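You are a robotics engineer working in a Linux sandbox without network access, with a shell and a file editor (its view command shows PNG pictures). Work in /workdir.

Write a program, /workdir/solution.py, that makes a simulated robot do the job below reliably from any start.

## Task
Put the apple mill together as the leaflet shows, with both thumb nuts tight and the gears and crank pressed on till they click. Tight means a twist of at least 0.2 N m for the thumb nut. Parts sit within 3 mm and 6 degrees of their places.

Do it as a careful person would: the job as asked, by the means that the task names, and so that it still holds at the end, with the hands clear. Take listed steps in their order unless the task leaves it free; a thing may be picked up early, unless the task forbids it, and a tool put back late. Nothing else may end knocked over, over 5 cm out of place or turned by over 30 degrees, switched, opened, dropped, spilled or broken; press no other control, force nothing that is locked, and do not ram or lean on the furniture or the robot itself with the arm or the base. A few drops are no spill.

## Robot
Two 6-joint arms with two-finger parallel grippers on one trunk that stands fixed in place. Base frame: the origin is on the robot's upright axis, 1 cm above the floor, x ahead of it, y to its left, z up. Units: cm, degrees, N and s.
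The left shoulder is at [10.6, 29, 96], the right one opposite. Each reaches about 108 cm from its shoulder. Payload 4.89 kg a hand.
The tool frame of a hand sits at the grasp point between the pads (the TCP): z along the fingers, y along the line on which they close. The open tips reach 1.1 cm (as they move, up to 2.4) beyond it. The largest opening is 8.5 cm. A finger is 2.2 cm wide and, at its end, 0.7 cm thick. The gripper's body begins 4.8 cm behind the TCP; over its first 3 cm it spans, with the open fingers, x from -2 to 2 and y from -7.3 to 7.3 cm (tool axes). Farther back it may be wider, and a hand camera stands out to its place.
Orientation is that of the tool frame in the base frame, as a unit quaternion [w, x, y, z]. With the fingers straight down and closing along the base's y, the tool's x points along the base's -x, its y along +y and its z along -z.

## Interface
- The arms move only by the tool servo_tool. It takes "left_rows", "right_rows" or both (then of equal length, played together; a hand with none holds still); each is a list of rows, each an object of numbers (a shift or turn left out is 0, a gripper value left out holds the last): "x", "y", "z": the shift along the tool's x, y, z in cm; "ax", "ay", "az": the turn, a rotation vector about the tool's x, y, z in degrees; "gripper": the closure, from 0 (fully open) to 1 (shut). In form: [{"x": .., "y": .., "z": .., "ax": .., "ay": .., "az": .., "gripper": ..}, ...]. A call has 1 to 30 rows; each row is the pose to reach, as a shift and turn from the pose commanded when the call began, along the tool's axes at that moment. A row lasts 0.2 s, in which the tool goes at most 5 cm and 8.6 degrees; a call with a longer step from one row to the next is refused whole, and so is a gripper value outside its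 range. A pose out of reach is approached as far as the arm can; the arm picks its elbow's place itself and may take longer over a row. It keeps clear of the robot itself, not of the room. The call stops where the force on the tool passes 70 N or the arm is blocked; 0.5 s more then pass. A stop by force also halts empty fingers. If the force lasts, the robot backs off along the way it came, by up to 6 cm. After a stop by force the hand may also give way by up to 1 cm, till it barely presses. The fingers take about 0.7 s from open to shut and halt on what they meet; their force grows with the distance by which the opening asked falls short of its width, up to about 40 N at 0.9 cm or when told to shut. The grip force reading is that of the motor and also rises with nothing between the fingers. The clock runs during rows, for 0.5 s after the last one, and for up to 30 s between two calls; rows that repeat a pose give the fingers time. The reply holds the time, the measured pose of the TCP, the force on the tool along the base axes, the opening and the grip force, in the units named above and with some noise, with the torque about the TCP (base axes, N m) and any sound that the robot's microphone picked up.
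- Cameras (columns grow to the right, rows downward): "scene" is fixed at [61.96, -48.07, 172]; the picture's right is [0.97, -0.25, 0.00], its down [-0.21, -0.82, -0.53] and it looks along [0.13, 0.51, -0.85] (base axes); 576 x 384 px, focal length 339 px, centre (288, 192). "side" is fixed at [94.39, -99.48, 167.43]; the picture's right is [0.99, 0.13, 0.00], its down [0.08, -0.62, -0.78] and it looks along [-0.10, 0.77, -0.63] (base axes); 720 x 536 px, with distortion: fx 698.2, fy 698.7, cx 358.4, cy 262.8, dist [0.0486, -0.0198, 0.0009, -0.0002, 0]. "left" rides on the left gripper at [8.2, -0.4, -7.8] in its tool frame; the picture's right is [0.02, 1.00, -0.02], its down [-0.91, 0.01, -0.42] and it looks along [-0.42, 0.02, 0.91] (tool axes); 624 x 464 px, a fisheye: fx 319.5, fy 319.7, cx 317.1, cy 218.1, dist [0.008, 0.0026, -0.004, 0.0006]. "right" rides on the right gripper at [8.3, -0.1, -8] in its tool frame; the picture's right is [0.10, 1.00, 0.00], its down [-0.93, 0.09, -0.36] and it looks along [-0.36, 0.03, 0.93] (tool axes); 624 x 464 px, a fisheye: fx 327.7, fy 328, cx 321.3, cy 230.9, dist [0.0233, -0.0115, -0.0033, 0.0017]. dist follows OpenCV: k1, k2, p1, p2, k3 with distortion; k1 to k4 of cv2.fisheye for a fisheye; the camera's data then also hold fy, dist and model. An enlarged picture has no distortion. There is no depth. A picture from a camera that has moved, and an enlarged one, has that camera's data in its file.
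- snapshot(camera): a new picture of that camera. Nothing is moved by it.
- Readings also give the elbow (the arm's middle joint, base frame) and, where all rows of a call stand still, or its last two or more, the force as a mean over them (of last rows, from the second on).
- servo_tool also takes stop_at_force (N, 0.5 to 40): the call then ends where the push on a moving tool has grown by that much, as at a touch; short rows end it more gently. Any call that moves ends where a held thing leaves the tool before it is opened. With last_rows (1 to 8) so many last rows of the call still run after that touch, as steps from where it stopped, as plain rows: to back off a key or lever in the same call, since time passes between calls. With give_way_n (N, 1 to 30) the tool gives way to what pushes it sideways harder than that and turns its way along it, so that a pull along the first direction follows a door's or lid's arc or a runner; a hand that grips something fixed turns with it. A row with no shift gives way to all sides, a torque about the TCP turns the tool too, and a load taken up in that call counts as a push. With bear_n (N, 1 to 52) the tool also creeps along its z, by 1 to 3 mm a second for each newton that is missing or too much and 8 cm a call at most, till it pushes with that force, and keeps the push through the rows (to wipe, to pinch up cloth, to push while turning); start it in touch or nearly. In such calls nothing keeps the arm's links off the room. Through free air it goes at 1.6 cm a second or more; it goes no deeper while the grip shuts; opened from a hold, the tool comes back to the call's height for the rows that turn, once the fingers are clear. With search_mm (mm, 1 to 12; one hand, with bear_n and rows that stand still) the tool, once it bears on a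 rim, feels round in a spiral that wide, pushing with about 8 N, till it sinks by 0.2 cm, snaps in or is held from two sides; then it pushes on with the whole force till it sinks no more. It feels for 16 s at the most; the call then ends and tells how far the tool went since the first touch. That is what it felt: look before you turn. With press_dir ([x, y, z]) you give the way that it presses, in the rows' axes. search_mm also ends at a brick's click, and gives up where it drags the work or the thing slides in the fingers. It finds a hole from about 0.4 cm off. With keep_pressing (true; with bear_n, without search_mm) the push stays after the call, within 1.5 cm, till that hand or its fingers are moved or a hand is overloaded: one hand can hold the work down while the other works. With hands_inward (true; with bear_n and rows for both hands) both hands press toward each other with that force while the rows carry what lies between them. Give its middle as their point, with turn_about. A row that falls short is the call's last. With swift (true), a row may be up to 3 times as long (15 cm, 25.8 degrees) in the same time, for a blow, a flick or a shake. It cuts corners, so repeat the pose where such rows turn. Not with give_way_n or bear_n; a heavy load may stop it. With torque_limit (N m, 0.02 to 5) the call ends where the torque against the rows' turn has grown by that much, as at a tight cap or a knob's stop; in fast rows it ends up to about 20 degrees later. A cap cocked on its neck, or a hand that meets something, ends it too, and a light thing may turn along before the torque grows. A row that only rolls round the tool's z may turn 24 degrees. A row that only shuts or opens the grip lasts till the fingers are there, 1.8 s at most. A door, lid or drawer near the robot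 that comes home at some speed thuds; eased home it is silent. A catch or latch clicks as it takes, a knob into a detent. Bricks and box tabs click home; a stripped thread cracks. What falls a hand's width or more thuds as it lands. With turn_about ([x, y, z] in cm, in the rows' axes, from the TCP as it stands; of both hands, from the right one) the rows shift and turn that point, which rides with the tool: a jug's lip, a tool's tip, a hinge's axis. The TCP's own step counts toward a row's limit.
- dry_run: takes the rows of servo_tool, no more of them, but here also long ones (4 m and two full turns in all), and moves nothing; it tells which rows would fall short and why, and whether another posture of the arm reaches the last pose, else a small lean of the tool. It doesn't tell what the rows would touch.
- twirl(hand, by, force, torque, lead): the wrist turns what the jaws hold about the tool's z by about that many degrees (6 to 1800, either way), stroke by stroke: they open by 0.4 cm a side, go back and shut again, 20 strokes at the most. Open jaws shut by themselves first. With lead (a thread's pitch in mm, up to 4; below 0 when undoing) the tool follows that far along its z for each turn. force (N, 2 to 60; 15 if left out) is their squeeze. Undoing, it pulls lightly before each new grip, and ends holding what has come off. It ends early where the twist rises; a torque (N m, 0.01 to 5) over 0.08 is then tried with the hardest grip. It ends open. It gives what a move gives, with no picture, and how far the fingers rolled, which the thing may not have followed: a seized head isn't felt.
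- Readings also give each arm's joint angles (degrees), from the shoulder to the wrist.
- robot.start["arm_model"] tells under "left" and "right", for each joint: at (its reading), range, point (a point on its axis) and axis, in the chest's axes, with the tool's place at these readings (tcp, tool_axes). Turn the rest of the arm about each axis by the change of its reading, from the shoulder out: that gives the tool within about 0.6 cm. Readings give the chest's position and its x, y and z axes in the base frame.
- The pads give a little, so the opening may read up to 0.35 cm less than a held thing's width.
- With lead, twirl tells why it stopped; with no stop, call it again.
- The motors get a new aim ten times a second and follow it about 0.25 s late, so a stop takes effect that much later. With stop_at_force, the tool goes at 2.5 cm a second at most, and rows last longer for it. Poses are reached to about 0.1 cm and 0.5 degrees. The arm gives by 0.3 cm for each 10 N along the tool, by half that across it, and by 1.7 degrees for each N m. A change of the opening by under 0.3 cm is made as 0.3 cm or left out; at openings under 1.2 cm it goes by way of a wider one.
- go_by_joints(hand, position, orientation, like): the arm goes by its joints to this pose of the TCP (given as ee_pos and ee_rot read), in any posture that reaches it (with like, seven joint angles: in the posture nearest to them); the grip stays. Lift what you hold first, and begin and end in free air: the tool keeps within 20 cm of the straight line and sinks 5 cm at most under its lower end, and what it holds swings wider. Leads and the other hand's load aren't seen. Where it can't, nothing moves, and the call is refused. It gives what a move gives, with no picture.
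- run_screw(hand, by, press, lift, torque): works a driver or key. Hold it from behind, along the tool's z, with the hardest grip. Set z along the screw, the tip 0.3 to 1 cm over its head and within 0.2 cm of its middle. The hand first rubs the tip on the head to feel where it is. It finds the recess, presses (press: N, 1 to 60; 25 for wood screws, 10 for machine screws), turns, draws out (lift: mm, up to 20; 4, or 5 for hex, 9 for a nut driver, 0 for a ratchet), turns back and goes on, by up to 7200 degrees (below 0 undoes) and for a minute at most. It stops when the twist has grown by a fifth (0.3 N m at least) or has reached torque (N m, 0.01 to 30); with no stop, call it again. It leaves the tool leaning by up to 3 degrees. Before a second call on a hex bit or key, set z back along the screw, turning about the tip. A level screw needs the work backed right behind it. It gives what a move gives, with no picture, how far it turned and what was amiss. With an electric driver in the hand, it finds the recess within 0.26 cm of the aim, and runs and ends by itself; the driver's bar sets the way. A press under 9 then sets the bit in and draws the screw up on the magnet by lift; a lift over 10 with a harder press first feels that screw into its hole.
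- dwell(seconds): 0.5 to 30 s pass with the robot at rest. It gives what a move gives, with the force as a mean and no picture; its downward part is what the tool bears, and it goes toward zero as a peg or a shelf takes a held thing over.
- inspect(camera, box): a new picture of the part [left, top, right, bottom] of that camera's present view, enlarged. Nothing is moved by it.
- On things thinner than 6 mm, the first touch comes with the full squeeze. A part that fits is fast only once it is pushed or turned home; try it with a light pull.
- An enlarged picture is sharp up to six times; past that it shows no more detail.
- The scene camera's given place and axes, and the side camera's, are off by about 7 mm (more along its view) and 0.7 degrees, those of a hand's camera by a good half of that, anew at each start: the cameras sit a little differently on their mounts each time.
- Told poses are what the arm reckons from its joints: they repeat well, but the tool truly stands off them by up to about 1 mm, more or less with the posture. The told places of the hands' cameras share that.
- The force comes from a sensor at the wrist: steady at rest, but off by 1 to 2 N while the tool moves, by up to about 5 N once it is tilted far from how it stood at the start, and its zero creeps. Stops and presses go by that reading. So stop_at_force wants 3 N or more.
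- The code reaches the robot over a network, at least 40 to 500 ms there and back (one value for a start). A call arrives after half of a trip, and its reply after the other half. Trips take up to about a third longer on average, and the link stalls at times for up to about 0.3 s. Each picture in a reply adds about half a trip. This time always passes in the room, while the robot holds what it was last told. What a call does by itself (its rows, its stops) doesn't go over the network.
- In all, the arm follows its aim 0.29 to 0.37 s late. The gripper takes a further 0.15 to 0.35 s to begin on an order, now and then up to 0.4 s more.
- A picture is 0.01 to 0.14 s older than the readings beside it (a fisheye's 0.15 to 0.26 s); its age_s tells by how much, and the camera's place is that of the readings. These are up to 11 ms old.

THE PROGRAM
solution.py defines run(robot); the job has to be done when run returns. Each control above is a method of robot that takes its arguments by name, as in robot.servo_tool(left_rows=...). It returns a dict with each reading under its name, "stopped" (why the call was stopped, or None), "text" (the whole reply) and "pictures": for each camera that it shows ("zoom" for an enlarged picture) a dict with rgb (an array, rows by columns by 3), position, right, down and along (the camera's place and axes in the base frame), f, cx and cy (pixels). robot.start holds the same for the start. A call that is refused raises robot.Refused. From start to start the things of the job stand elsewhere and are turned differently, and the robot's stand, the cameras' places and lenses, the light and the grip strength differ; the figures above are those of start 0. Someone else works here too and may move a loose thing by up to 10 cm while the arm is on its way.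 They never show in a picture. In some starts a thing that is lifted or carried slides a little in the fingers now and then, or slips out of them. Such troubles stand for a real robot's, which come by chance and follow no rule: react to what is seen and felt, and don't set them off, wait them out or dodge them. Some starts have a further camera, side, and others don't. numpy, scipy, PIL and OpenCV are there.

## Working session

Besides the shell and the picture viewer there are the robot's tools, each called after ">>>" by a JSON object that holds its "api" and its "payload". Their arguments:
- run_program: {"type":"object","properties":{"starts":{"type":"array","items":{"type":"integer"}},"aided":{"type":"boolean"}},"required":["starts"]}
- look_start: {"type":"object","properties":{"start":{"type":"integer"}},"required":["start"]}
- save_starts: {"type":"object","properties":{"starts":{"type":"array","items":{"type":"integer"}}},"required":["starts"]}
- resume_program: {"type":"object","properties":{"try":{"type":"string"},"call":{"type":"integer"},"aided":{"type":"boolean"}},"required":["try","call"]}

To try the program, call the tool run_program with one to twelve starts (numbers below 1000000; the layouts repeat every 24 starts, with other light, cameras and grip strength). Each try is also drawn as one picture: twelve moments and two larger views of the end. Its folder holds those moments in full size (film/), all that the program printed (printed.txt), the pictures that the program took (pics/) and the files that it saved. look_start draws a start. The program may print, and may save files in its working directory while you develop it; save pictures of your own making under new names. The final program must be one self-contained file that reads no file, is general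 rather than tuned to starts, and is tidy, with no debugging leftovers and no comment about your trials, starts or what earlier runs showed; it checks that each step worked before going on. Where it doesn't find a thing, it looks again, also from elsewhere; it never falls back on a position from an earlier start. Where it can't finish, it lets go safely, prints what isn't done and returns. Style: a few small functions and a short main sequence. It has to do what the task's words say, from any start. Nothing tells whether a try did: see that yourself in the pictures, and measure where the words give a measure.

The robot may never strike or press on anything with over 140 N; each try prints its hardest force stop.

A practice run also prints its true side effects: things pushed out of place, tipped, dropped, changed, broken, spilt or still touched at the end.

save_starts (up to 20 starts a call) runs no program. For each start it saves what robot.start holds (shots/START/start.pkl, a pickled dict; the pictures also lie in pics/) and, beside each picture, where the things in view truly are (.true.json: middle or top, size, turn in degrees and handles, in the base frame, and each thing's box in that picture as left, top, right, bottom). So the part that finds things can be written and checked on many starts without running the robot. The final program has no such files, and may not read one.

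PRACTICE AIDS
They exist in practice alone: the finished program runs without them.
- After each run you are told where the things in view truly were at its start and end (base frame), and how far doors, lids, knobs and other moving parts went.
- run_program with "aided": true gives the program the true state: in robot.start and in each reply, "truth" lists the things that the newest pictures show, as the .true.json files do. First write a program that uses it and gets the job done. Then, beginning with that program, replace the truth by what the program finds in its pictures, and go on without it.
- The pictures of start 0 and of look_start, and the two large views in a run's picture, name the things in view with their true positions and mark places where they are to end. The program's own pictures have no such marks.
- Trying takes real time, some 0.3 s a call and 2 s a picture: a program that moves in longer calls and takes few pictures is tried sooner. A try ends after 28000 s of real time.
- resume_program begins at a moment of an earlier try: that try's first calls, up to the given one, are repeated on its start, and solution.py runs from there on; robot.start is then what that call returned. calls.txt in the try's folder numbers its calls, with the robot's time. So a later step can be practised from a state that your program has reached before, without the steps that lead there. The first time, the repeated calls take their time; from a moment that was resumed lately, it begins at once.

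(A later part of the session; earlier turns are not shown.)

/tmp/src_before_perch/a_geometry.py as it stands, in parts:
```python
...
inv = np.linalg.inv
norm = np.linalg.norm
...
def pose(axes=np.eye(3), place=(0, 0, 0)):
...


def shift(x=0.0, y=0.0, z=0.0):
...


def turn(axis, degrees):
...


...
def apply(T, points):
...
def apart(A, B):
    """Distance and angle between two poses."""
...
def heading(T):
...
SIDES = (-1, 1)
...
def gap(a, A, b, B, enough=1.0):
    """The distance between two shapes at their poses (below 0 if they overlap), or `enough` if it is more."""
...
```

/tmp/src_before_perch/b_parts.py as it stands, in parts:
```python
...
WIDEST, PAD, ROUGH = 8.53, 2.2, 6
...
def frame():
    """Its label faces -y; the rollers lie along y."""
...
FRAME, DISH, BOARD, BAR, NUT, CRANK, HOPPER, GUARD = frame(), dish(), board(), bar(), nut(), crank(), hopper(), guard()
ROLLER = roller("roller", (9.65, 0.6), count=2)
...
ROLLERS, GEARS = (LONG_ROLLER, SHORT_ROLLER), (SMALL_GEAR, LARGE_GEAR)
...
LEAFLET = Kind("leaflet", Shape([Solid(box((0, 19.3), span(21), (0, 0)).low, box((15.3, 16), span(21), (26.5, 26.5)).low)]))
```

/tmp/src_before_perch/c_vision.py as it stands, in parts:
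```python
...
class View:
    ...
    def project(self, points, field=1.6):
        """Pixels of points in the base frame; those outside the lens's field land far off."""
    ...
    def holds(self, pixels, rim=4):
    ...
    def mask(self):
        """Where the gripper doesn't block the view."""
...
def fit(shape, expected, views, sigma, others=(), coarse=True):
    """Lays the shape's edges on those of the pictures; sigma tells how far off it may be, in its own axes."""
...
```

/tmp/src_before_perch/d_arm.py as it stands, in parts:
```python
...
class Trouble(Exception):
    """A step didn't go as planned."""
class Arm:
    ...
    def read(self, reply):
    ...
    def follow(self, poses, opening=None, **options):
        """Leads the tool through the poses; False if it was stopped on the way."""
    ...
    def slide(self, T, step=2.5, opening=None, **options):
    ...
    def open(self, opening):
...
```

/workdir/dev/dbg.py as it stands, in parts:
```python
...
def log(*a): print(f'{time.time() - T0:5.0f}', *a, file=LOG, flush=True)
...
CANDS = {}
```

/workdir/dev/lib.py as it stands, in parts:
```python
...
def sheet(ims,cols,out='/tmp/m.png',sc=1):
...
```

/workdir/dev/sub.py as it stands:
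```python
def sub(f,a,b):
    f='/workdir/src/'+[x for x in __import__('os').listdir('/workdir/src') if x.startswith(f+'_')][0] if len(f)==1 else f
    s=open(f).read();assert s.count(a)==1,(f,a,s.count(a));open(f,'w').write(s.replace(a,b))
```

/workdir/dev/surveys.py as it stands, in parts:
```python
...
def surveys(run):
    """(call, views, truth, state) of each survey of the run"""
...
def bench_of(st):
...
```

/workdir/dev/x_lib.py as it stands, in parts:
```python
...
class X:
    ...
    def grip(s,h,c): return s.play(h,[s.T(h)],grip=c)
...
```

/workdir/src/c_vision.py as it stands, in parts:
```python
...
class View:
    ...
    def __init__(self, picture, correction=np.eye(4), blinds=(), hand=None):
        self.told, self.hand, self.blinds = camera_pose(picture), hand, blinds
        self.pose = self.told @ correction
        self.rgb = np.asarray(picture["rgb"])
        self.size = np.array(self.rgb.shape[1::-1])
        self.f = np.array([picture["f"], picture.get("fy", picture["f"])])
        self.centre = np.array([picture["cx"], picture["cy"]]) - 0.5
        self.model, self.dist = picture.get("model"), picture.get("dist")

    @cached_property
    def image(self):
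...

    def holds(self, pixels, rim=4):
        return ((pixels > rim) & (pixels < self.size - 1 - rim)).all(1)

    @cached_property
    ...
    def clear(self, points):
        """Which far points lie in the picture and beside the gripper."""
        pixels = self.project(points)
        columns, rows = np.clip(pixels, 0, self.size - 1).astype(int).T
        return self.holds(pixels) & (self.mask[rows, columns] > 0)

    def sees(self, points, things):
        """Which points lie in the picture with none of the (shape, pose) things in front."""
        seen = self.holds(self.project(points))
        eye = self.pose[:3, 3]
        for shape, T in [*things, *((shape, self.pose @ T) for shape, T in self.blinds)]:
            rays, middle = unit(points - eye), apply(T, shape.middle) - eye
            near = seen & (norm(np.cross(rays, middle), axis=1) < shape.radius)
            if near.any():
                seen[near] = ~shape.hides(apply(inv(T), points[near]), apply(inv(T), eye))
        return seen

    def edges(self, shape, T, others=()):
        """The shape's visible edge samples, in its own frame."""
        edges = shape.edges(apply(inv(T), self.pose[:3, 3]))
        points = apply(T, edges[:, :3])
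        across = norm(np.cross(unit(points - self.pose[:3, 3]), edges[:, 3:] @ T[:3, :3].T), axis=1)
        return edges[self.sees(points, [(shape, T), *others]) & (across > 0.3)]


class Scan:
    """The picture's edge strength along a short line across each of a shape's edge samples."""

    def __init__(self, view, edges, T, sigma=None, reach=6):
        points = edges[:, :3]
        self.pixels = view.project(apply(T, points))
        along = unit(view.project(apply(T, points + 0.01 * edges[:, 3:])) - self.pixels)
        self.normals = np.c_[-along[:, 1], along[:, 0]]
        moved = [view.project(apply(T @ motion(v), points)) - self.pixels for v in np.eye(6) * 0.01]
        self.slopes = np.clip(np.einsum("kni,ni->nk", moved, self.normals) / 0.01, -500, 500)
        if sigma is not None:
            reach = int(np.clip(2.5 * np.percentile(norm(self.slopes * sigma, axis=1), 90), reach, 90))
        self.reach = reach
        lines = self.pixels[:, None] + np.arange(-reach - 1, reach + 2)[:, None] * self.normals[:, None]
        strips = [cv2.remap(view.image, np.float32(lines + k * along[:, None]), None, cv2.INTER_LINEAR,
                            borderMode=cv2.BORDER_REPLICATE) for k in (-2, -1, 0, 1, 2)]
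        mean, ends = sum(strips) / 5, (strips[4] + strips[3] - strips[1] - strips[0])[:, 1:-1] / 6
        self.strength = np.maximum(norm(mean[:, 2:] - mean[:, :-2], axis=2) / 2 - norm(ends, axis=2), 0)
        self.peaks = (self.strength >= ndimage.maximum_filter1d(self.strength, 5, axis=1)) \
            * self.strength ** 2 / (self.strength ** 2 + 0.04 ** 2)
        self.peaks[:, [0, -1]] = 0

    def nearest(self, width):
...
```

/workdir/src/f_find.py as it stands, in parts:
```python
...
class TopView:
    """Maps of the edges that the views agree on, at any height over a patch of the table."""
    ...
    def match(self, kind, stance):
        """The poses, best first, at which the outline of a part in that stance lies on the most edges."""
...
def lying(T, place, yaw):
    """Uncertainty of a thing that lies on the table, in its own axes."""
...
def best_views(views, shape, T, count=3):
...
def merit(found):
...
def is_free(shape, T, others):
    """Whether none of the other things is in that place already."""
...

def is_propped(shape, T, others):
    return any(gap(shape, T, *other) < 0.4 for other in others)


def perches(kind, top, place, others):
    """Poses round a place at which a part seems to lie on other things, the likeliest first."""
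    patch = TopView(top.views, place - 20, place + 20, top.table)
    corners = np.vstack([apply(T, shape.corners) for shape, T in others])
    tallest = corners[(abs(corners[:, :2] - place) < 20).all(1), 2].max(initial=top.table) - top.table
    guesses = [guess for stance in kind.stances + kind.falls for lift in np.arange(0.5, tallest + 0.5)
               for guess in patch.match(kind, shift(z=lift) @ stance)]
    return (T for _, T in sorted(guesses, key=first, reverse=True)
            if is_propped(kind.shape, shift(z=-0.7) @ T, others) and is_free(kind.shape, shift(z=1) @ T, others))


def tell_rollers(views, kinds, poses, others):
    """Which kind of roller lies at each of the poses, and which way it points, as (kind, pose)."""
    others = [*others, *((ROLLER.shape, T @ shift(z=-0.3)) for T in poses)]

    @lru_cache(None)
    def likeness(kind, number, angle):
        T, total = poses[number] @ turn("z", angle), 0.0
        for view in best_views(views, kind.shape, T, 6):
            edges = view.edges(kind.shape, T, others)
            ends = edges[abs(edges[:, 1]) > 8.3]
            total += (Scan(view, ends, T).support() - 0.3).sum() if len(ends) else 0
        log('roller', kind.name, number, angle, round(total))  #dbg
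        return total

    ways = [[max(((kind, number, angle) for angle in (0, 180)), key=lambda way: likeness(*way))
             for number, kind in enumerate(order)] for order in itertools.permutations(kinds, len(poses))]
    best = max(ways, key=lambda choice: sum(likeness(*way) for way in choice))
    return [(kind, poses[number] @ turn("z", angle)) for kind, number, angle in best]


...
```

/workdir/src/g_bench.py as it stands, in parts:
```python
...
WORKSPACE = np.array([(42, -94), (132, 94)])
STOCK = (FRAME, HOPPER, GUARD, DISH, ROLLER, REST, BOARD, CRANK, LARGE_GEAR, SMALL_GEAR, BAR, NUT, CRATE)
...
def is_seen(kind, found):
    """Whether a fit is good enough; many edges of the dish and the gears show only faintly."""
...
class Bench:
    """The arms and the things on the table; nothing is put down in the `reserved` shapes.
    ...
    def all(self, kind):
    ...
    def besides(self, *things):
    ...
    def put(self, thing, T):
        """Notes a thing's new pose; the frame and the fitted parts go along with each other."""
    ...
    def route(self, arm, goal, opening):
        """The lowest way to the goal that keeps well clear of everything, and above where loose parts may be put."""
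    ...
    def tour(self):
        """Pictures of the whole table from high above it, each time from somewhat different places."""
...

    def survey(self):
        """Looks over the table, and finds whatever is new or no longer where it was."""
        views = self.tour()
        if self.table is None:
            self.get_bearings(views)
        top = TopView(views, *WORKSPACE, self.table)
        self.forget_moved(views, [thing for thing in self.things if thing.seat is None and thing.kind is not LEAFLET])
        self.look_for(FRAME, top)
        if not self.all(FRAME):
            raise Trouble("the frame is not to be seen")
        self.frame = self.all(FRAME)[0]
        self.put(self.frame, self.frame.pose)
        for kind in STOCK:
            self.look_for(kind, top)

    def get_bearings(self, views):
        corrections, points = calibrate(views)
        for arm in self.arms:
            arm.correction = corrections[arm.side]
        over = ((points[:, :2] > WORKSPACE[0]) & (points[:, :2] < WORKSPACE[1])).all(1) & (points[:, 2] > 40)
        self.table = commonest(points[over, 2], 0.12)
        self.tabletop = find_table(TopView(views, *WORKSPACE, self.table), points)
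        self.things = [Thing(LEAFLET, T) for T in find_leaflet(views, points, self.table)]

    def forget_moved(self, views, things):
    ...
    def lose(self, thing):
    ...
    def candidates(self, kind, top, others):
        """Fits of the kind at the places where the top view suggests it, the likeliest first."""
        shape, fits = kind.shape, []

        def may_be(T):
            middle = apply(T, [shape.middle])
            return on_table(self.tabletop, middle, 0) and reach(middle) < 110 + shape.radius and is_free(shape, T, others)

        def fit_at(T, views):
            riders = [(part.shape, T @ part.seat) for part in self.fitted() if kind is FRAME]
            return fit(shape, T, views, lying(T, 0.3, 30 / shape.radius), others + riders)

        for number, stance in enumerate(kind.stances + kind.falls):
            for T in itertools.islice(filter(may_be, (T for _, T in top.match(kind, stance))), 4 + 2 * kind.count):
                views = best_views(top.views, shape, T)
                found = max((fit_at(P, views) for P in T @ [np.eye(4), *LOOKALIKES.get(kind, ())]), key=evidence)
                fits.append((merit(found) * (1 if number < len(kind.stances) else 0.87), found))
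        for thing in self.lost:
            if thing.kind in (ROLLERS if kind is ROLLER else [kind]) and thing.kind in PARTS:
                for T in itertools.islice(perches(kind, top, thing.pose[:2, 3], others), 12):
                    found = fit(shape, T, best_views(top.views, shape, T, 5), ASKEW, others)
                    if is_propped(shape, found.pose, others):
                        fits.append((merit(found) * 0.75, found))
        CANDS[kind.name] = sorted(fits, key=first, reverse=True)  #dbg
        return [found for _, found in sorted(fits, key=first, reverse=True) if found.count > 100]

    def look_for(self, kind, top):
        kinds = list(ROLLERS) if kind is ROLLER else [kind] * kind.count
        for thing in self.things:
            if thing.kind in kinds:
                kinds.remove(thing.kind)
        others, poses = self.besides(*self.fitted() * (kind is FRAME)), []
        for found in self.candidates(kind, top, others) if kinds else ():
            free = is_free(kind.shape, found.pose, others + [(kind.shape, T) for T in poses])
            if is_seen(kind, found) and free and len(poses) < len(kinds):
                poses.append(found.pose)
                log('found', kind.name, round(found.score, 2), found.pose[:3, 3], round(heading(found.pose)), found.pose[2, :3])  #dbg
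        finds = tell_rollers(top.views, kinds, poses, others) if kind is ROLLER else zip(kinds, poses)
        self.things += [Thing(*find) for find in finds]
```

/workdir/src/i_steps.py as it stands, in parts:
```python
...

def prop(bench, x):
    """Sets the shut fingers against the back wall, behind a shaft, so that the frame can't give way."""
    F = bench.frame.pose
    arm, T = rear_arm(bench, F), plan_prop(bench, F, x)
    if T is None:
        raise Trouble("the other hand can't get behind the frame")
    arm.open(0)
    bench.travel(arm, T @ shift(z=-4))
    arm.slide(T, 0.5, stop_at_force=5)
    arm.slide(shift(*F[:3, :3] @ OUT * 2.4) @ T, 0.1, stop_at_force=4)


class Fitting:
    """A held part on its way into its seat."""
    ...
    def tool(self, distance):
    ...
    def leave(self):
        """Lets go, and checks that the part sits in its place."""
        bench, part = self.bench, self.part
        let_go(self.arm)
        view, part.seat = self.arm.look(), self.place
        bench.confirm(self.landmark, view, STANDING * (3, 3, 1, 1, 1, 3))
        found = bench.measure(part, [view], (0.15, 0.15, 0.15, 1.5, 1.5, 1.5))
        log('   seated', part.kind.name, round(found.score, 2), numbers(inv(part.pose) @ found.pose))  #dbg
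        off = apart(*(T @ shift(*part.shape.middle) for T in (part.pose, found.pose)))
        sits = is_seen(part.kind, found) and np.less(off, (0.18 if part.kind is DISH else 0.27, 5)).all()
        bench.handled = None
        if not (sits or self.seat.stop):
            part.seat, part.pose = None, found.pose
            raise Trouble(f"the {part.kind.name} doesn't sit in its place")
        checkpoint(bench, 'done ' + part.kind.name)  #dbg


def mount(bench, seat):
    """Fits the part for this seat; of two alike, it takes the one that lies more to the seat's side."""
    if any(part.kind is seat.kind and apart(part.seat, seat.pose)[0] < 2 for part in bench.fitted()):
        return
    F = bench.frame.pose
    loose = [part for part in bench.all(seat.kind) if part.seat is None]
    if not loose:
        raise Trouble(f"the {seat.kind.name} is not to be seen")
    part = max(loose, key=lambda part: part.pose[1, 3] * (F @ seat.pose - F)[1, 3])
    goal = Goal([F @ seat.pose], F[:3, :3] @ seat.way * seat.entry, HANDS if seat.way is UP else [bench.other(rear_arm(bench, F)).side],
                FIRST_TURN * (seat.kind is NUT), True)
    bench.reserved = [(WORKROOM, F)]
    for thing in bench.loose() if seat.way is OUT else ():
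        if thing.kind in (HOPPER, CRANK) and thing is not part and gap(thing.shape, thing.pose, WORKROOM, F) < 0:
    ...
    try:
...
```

View /tmp/m.png

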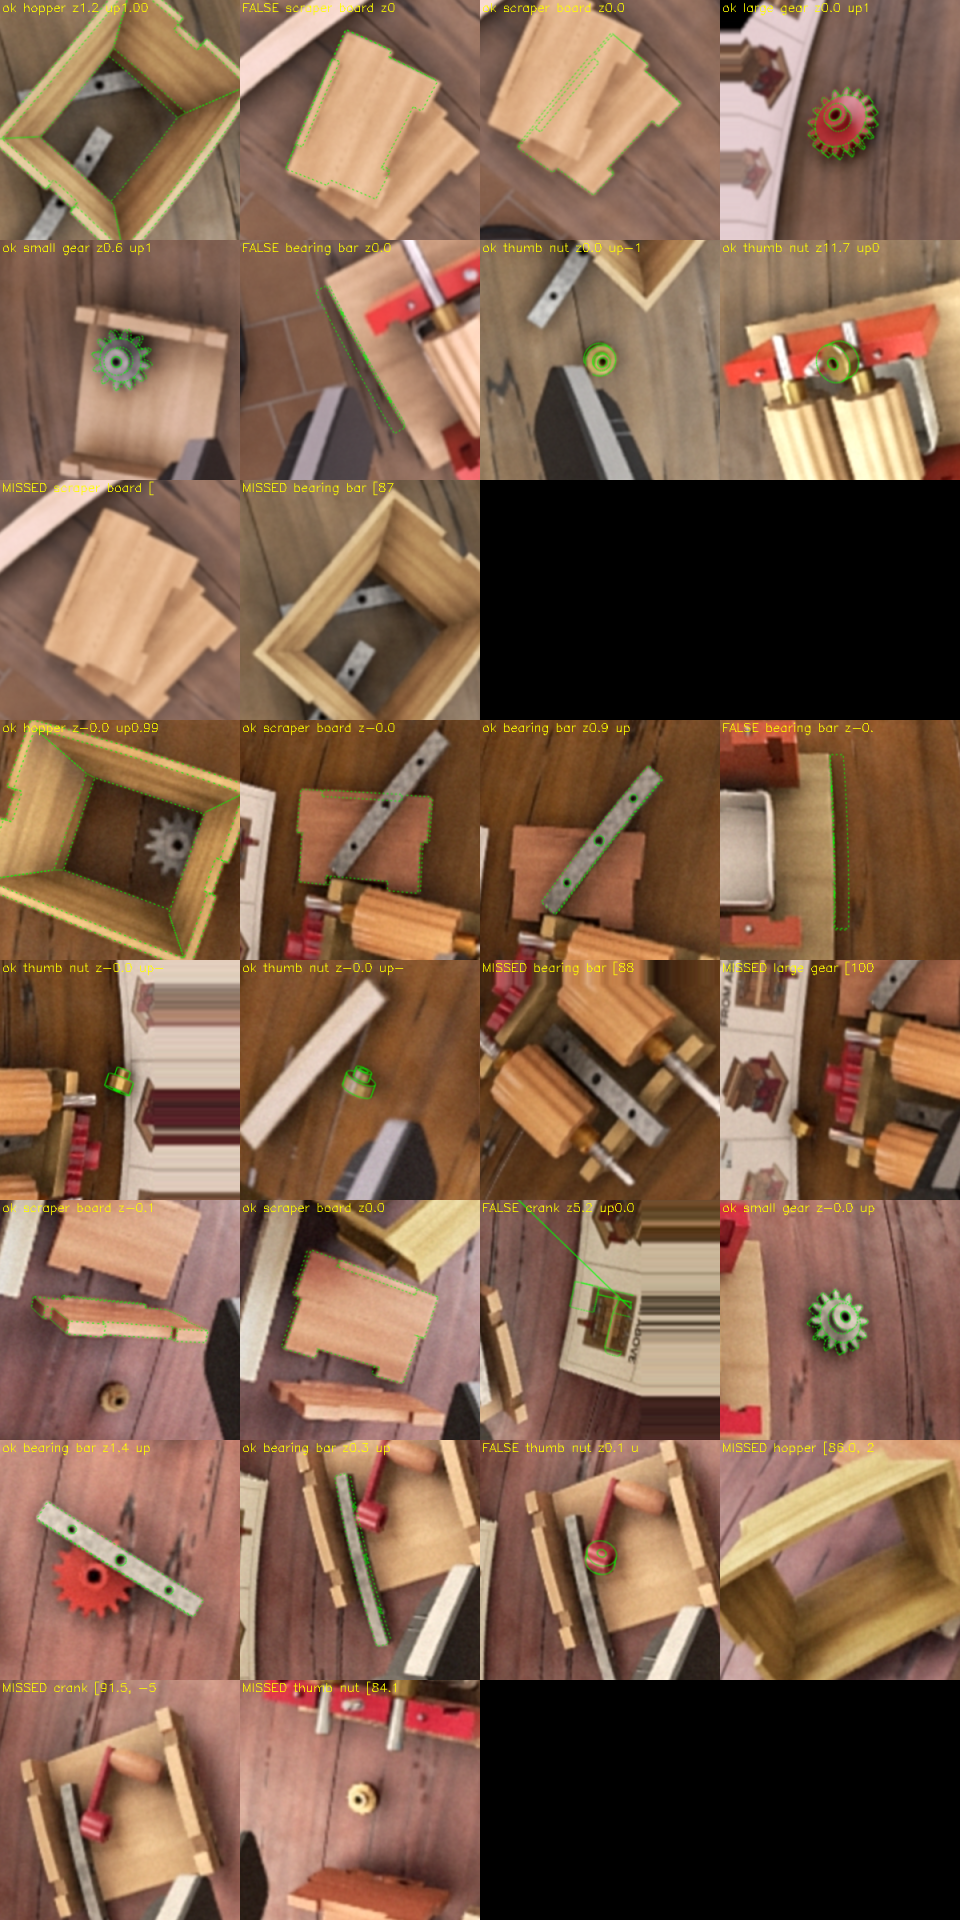

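```bash
cd /workdir && python3 - <<'EOF'
exec(open('dev/sub.py').read())
sub('c', '''        self.model, self.dist = picture.get("model"), picture.get("dist")
''', '''        self.model, self.dist = picture.get("model"), picture.get("dist")
        self.unclaimed = np.ones(self.size[::-1], np.uint8)
''')
sub('c', '''& (across > 0.3)]

''', '''& (across > 0.3)]

    def claim(self, shape, T, others):
        """Marks the edges of a thing that was found, so that they don't count for another."""
        edges = self.edges(shape, T, others)
        ends = [self.project(apply(T, edges[:, :3] + s * shape.step / 2 * edges[:, 3:]), np.inf) for s in SIDES]
        cv2.polylines(self.unclaimed, list(np.int32(np.stack(ends, 1).round())), False, 0, 2)

''')
sub('c', '''        self.peaks[:, [0, -1]] = 0
''', '''        self.peaks *= cv2.remap(view.unclaimed, np.float32(lines[:, 1:-1]), None, cv2.INTER_NEAREST, borderValue=1)
        self.peaks[:, [0, -1]] = 0
''')
s=open('src/g_bench.py').read()
a=s.index('    def survey(self):');b=s.index('    def get_bearings')
s=s[:a]+'''    def survey(self):
        """Looks over the table, and finds whatever is new or no longer where it was."""
        views = self.tour()
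        if self.table is None:
            self.get_bearings(views)
        top = TopView(views, *WORKSPACE, self.table)
        self.forget_moved(views, [thing for thing in self.things if thing.seat is None and thing.kind is not LEAFLET])
        self.look_for(FRAME, top)
        if not self.all(FRAME):
            raise Trouble("the frame is not to be seen")
        self.frame, claimed = self.all(FRAME)[0], 0
        self.put(self.frame, self.frame.pose)
        for kind in STOCK:
            for thing, view in itertools.product(self.things[claimed:], views):
                view.claim(thing.shape, thing.pose, self.besides(thing))
            claimed = len(self.things)
            self.look_for(kind, top)
        self.lost = [thing for thing in self.lost if len(self.all(thing.kind)) < thing.kind.count]

'''+s[b:]
a=s.index('        for thing in self.lost:\n            if thing.kind in (ROLL');b=s.index('        CANDS')
s=s[:a]+'''        for thing in self.lost:
            if kind is not FRAME and thing.kind in (ROLLERS if kind is ROLLER else [kind]):
                poses = [found.pose for _, found in sorted(fits, key=first)[-6:]] + perches(kind, top, thing.pose[:2, 3], others)
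                fits += [(0.8 * merit(found), found) for T in poses for found in fit_askew(shape, T, top, others)]
'''+s[b:]
open('src/g_bench.py','w').write(s)
s=open('src/f_find.py').read()
a=s.index('ASKEW =');b=s.index('def tell_rollers')
s=s[:a]+'''def is_propped(shape, T, others):
    return any(gap(shape, T, *other) < 0.4 for other in others)


def perches(kind, top, place, others):
    """The likeliest poses round a place for a part that has come to lie on other things."""
    patch = TopView(top.views, place - 20, place + 20, top.table)
    corners = np.vstack([apply(T, shape.corners) for shape, T in others if shape is not LEAFLET.shape])
    tallest = corners[(abs(corners[:, :2] - place) < 20).all(1), 2].max(initial=top.table) - top.table
    guesses = [guess for stance in kind.stances + kind.falls for lift in np.arange(0.5, tallest + 0.5)
               for guess in patch.match(kind, shift(z=lift) @ stance)]
    poses = (T for _, T in sorted(guesses, key=first, reverse=True)
             if is_propped(kind.shape, shift(z=-0.7) @ T, others) and is_free(kind.shape, shift(z=1) @ T, others))
    return list(itertools.islice(poses, 16))


def fit_askew(shape, T, top, others):
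    """Fits near that pose at which the part, at any tilt, rests against something."""
    views = best_views(top.views, shape, T, 5)
    for share in (1.3, 1, 0.4):
        found = fit(shape, T, views, np.repeat((0.4, 10), 3) * share, others)
        T = found.pose
        if is_propped(shape, T, others) and apply(T, shape.corners)[:, 2].min() > top.table - 0.3:
            yield found


'''+s[b:]
open('src/f_find.py','w').write(s)
EOF
export OMP_NUM_THREADS=1 OPENBLAS_NUM_THREADS=1
cat > dev/pp.sh <<'EOF'
#!/bin/bash
export OMP_NUM_THREADS=1 OPENBLAS_NUM_THREADS=1; cd /workdir
python3 dev/perch_test.py $1 033_start75 034_start96 034_start97 034_start98 034_start99 > /tmp/p1.txt 2>&1 &
python3 dev/perch_test.py $1 034_start100 034_start101 034_start102 034_start103 > /tmp/p2.txt 2>&1; wait
cat /tmp/p1.txt /tmp/p2.txt | python3 -c "
import sys,re
for l in sys.stdin:
    print(re.sub(r'ok ([a-z]+ )?([a-z]+) z\S+ up\S+ (\S+)/\S+ vs (\S+)/[^;\s]+',r'\2 \3:\4',l.strip()))"
EOF
chmod +x dev/pp.sh; dev/pp.sh
```

```text
033_start75 76 18 s dish 0.67:-0.20; MISSED hopper [102.0, -6.0, 77.4] tilt 0
034_start96 217 96 s hopper 2.46:-0.09; FALSE scraper board z0.0 up-0.05 1.08/0.50 vs 1.05/0.49; board 1.05:1.08; gear 1.19:-0.09; gear 0.76:-0.04; nut 1.34:0.34; MISSED scraper board [65.0, 48.7, 75.1] tilt 77 1.08/0.50/558; MISSED bearing bar [87.6, -20.6, 73.6] tilt 0 ; MISSED thumb nut [72.4, -1.7, 86.2] tilt 35 0.34/0.34/567
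034_start97 301 80 s hopper 2.83:0.23; board 1.31:0.07; bar 1.77:1.17; FALSE bearing bar z0.6 up0.97 1.01/0.51 vs 1.77/0.68; nut 1.03:0.86; nut 0.86:1.03; MISSED bearing bar [88.2, -37.5, 77.5] tilt 19 ; MISSED large gear [100.2, -41.4, 77.7] tilt 61
034_start98 139 66 s guard 2.22:1.37; board 1.70:0.71; crank 1.86:0.29; gear 1.24:0.40; nut 1.17:1.11; nut 1.11:1.17
034_start99 204 64 s guard 2.26:1.29; crank 1.70:0.63; gear 1.91:0.67; bar 2.61:1.21; bar 1.21:2.61; MISSED thumb nut [72.8, 25.8, 87.0] tilt 137
034_start100 199 104 s hopper 1.53:-0.51; guard 1.97:0.82; board 1.42:0.18; crank 1.98:0.26; gear 0.93:-0.27; gear 0.48:-0.00; nut 1.46:0.55
034_start101 205 97 s guard 2.54:0.66; crank 1.66:0.46; bar 1.36:0.27; nut 2.14:0.71; FALSE thumb nut z0.0 up0.00 0.71/0.44 vs 2.14/0.77; MISSED scraper board [28.7, -8.0, 0.1] tilt 93 ; MISSED bearing bar [94.1, -45.7, 74.0] tilt 0 ; MISSED hopper [99.9, -46.2, 78.3] tilt 6 0.97/0.40/1784; MISSED thumb nut [98.4, -19.6, 74.8] tilt 90
034_start102 174 112 s guard 1.17:0.53; dish 1.11:0.14; roller 1.39:0.34; board 1.98:1.96; board 1.96:1.98; crank 1.22:0.69; gear 1.36:0.35; gear 1.77:0.38; bar 1.83:1.08
034_start103 195 98 s board 2.01:1.43; board 1.43:2.01; gear 1.58:0.20; bar 1.55:1.45; bar 1.45:1.55; nut 1.00:0.93; MISSED hopper [86.0, 21.8, 81.4] tilt 56 0.40/0.32/2763; MISSED crank [91.5, -53.6, 76.7] tilt 90 1.25/0.50/665
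```

```bash
cd /workdir && python3 - <<'EOF'
exec(open('dev/sub.py').read())
sub('c', '''        self.peaks *= cv2.remap(view.unclaimed, np.float32(lines[:, 1:-1]), None, cv2.INTER_NEAREST, borderValue=1)
''', '')
sub('c', '''        self.unclaimed = np.ones(self.size[::-1], np.uint8)
''', '''        self.unclaimed = np.ones(self.rgb.shape[:2], np.uint8)
''')
sub('c', '''    def holds(self, pixels, rim=4):
        return ((pixels > rim) & (pixels < self.size - 1 - rim)).all(1)
''', '''    def holds(self, points, mask, rim=4):
        """Which points lie in the picture, and on the mask."""
        pixels = self.project(points)
        columns, rows = np.clip(pixels + 0.5, 0, self.size - 1).astype(int).T
        return ((pixels > rim) & (pixels < self.size - 1 - rim)).all(1) & (mask[rows, columns] > 0)
''')
sub('c', '''        pixels = self.project(points)
        columns, rows = np.clip(pixels, 0, self.size - 1).astype(int).T
        return self.holds(pixels) & (self.mask[rows, columns] > 0)
''', '''        return self.holds(points, self.mask)
''')
sub('c', "seen = self.holds(self.project(points))", "seen = self.holds(points, self.unclaimed)")
EOF
grep -n "\.holds(" src/*; dev/pp.sh
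```

```text
src/c_vision.py:59:        return self.holds(points, self.mask)
src/c_vision.py:63:        seen = self.holds(points, self.unclaimed)
033_start75 76 15 s dish 1.42:0.22; MISSED hopper [102.0, -6.0, 77.4] tilt 0
034_start96 217 80 s hopper 2.64:-0.00; FALSE scraper board z0.0 up-0.05 1.08/0.50 vs 1.05/0.49; board 1.05:1.08; gear 1.19:0.02; gear 0.93:0.12; FALSE bearing bar z9.3 up0.51 0.91/0.51 vs 1.14/0.72; nut 1.36:1.34; nut 1.34:1.36; MISSED scraper board [65.0, 48.7, 75.1] tilt 77 1.08/0.50/558; MISSED bearing bar [87.6, -20.6, 73.6] tilt 0
034_start97 301 79 s hopper 2.92:0.34; board 1.45:1.59; bar 2.15:1.62; FALSE bearing bar z1.3 up0.96 1.08/0.51 vs 2.15/0.79; nut 1.07:1.13; nut 1.03:1.13; MISSED bearing bar [88.2, -37.5, 77.5] tilt 19 ; MISSED large gear [100.2, -41.4, 77.7] tilt 61
034_start98 139 59 s guard 2.26:1.43; board 1.89:0.71; crank 2.02:0.81; gear 1.59:0.53; nut 1.35:1.35; nut 1.35:1.35
034_start99 204 56 s guard 2.36:1.63; crank 1.96:0.69; gear 1.91:0.68; bar 2.61:1.65; bar 1.65:2.61; MISSED thumb nut [72.8, 25.8, 87.0] tilt 137
034_start100 199 87 s hopper 2.08:-0.29; guard 2.04:0.82; board 1.53:0.31; crank 2.18:0.35; gear 1.42:-0.27; gear 1.22:0.36; nut 1.80:1.00
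034_start101 205 95 s guard 2.63:0.68; crank 1.70:0.56; bar 1.84:0.73; FALSE bearing bar z-0.0 up0.00 0.73/0.44 vs 1.84/0.71; nut 2.15:0.71; FALSE thumb nut z0.0 up0.00 0.71/0.44 vs 2.15/0.78; MISSED scraper board [28.7, -8.0, 0.1] tilt 93 ; MISSED bearing bar [94.1, -45.7, 74.0] tilt 0 ; MISSED hopper [99.9, -46.2, 78.3] tilt 6 1.03/0.41/1741; MISSED thumb nut [98.4, -19.6, 74.8] tilt 90
034_start102 174 100 s guard 1.17:0.53; dish 1.36:0.36; roller 1.62:0.60; board 2.01:1.98; board 1.98:2.01; crank 1.43:0.67; gear 1.54:0.52; gear 1.89:0.38; bar 2.19:1.19
034_start103 195 83 s board 2.01:1.43; board 1.43:2.01; crank 0.81:0.75; gear 1.60:0.50; bar 2.16:1.87; bar 1.87:2.16; nut 1.07:0.99; MISSED hopper [86.0, 21.8, 81.4] tilt 56 0.42/0.32/2722
```

```bash
cd /workdir && python3 - <<'EOF'
exec(open('/workdir/dev/surveys.py').read())
call,views,tr,st=surveys('034_start101')[0]
ims=[]
for c in([99.9,-46.2,78.3],[98.4,-19.6,74.8]):
    T=shift(*c)
    for v in best_views(views,NUT.shape,T,3):
        p=v.project([c])[0]*2;ims.append(cv2.getRectSubPix(cv2.resize(v.rgb,None,fx=2,fy=2),(340,300),tuple(map(float,p))))
sheet(ims,3)
EOF
```

```text
(no output)
```

View /tmp/m.png

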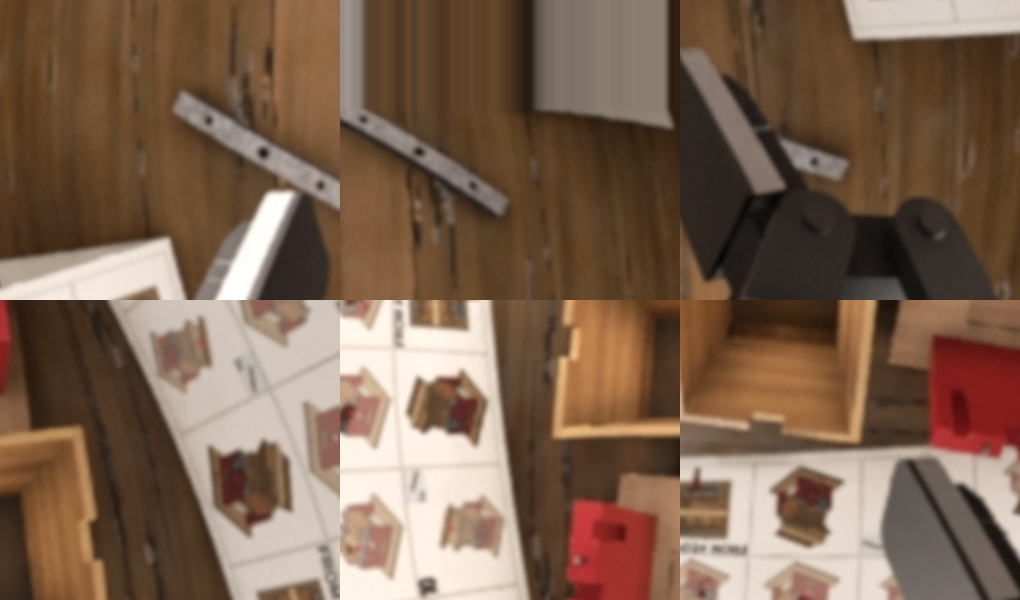

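```bash
cd /workdir && python3 - <<'EOF'
exec(open('/workdir/dev/surveys.py').read())
call,views,tr,st=[s for s in surveys('034_start101') if 'drops' in s[3]][0]
ims=[]
for c in([99.9,-46.2,78.3],[98.4,-19.6,74.8]):
    T=shift(*c)
    for v in best_views(views,NUT.shape,T,3):
        p=v.project([c])[0]*2;ims.append(cv2.getRectSubPix(cv2.resize(v.rgb,None,fx=2,fy=2),(340,300),tuple(map(float,p))))
sheet(ims,3)
EOF
```

```text
(no output)
```

View /tmp/m.png

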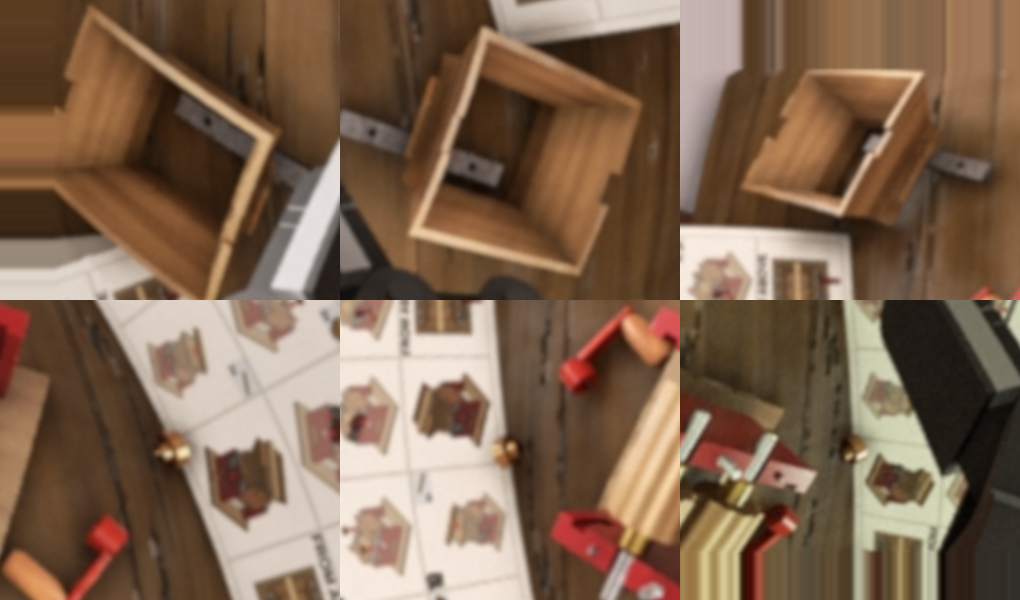

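```bash
cd /workdir && python3 - <<'EOF'
exec(open('/workdir/dev/surveys.py').read())
for call,views,tr,st in [s for s in surveys('034_start101') if 'drops' in s[3]]:
    b=bench_of(st);c=np.array([98.4,-19.6,74.8]);L=b.all(LEAFLET)[0].pose;print(apply(inv(L),c))
    top=TopView(views,*WORKSPACE,b.table)
    for S in NUT.stances+NUT.falls:
        M=top.match(NUT,S);i=[k for k,(s,T) in enumerate(M) if norm(apply(T,NUT.shape.middle)-c)<2][:1]
        print(len(M),i,[round(M[k][0],2) for k in [0]+i])
        for k in i:
            T=M[k][1];f=fit(NUT.shape,T,best_views(views,NUT.shape,T),lying(T,.3,15),b.besides());print('  ',is_free(NUT.shape,T,b.besides()),f.score,f.count,apply(f.pose,NUT.shape.middle)-c,heading(T))
    S=NUT.falls[1]
    print([round(fit(NUT.shape,T,best_views(views,NUT.shape,T),lying(T,.3,15),b.besides()).score,2) for a in range(0,360,30) for T in [shift(*c[:2],b.table)@turn('z',a)@shift(-1)@S]])
EOF
```

```text
[-1.04 -0.61  1.34]
1 [] [np.float32(0.65)]
2 [] [np.float32(0.49)]
38 [25] [np.float32(0.36), np.float32(0.21)]
   False 0.37557321474113065 434 [0.35 0.57 0.07] -27.69232177734376
11 [] [np.float32(0.44)]
[0.42, 0.42, 0.41, 0.41, 0.39, 0.38, 0.43, 0.42, 0.37, 0.34, 0.36, 0.38]
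[-1.04 -0.61  1.34]
1 [] [np.float32(0.67)]
2 [] [np.float32(0.5)]
65 [12] [np.float32(0.32), np.float32(0.25)]
   False 0.37967698334303207 419 [0.65 0.61 0.07] -27.69232177734376
8 [] [np.float32(0.46)]
[0.44, 0.46, 0.41, 0.36, 0.37, 0.33, 0.39, 0.38, 0.33, 0.33, 0.36, 0.36]
```

```bash
cd /workdir && python3 - <<'EOF'
exec(open('dev/sub.py').read())
sub('g', '''        self.lost = [thing for thing in self.lost if len(self.all(thing.kind)) < thing.kind.count]
''', '')
s=open('src/g_bench.py').read()
a=s.index('        for thing in self.lost:\n');b=s.index('        CANDS')
s=s[:a]+'''        places = [thing.pose[:2, 3] for thing in self.lost if thing.kind in (ROLLERS if kind is ROLLER else [kind])]
        if places and kind is not FRAME:
            poses = [found.pose for _, found in sorted(fits, key=first)[-6:]]
            poses += [T for place in places for T in perches(kind, top, place, others)]
            fits += [(0.8 * merit(found), found) for T in poses for found in self.fit_askew(shape, T, top.views, others)]
'''+s[b:]
s=s.replace('''    def look_for(self''','''    def fit_askew(self, shape, T, views, others):
        """Fits near that pose at which the shape, at any tilt, rests on a thing, which it may also hide."""
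        views, supports = best_views(views, shape, T, 5), others + [(thing.shape, thing.pose) for thing in self.lost]
        for share in (1.3, 1, 0.4):
            found = fit(shape, T, views, np.repeat((0.4, 10), 3) * share, others)
            T = found.pose
            if apply(T, shape.corners)[:, 2].min() > self.table - 0.3 and is_propped(shape, T, supports):
                yield found

    def look_for(self''')
open('src/g_bench.py','w').write(s)
s=open('src/f_find.py').read()
a=s.index('def fit_askew');b=s.index('def tell_rollers')
open('src/f_find.py','w').write(s[:a]+s[b:])
sub('i','''        off = apart(*(T @ shift(*part.shape.middle) for T in (part.pose, found.pose)))
        sits = is_seen(part.kind, found) and np.less(off, (0.18 if part.kind is DISH else 0.27, 5)).all()
        bench.handled = None
        if not (sits or self.seat.stop):
''','''        bench.handled = None
        if not (self.seat.stop or is_seen(part.kind, found) and sits_at(part, found.pose)):
''')
sub('i','''def prop(bench, x):''','''def sits_at(part, T):
    middle = shift(*part.shape.middle)
    return np.less(apart(part.pose @ middle, T @ middle), (0.18 if part.kind is DISH else 0.27, 5)).all()


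def prop(bench, x):''')
sub('i','''    part = max(loose, key=lambda part''','''    for part, place in itertools.product(loose, seat.pose @ seat.kind.alike):
        if not seat.stop and sits_at(part, F @ place):
            part.seat = place
            log('   seated by itself')  #dbg
            return
    part = max(loose, key=lambda part''')
EOF
cat > dev/slip.py <<'EOF'
# lets parts go on the way, above other things or above their seats
R = np.random.default_rng(); DONE = set(); DROPPED = [0]
def _drop(bench, arm, where):
    part = arm.load; DROPPED[0] += 1
    log('TROUBLE DROP', part.kind.name, where, part.pose[:3, 3]); print('DROP', part.kind.name, where)
    arm.load = None; arm.follow([arm.aim] * 5, min(WIDEST, part.grip.width + 0.9)); arm.slide(arm.aim @ shift(z=-3))
    bench.lose(part); raise Trouble('let go')
_travel = Bench.travel
def travel(self, arm, goal, opening=None):
    part = arm.load
    if part and part.kind is not FRAME and (part.kind, 0) not in DONE and DROPPED[0] < MOST:
        DONE.add((part.kind, 0))
        way = self.route(arm, goal, arm.opening)
        over = [k for k, T in enumerate(way[:-3]) if any(not is_free(part.shape, shift(z=-h) @ T @ part.held, self.besides(part)) or is_propped(part.shape, shift(z=-h) @ T @ part.held, self.besides(part)) for h in range(1, 30, 2))]
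        log('   over', len(over), 'of', len(way) - 3, over)
        if over and R.random() < P_WAY:
            k = over[min(len(over) - 1, int(R.exponential(3)))]; arm.follow(way[:k + 1]); _drop(self, arm, 'way')
    _travel(self, arm, goal, opening)
Bench.travel = travel
_line_up = Fitting.line_up
def line_up(self):
    if (self.part.kind, 1) not in DONE and DROPPED[0] < MOST:
        DONE.add((self.part.kind, 1))
        if R.random() < P_SEAT:
            self.arm.slide(self.tool(R.uniform(self.seat.hover, self.seat.entry)), 0.5, stop_at_force=6); _drop(self.bench, self.arm, 'seat')
    _line_up(self)
Fitting.line_up = line_up
P_WAY, P_SEAT, MOST = 0.25, 0.3, 6
EOF
python3 build.py dev/notwirl.py dev/slip.py dev/wrap.py
```

```text
2070 lines
```

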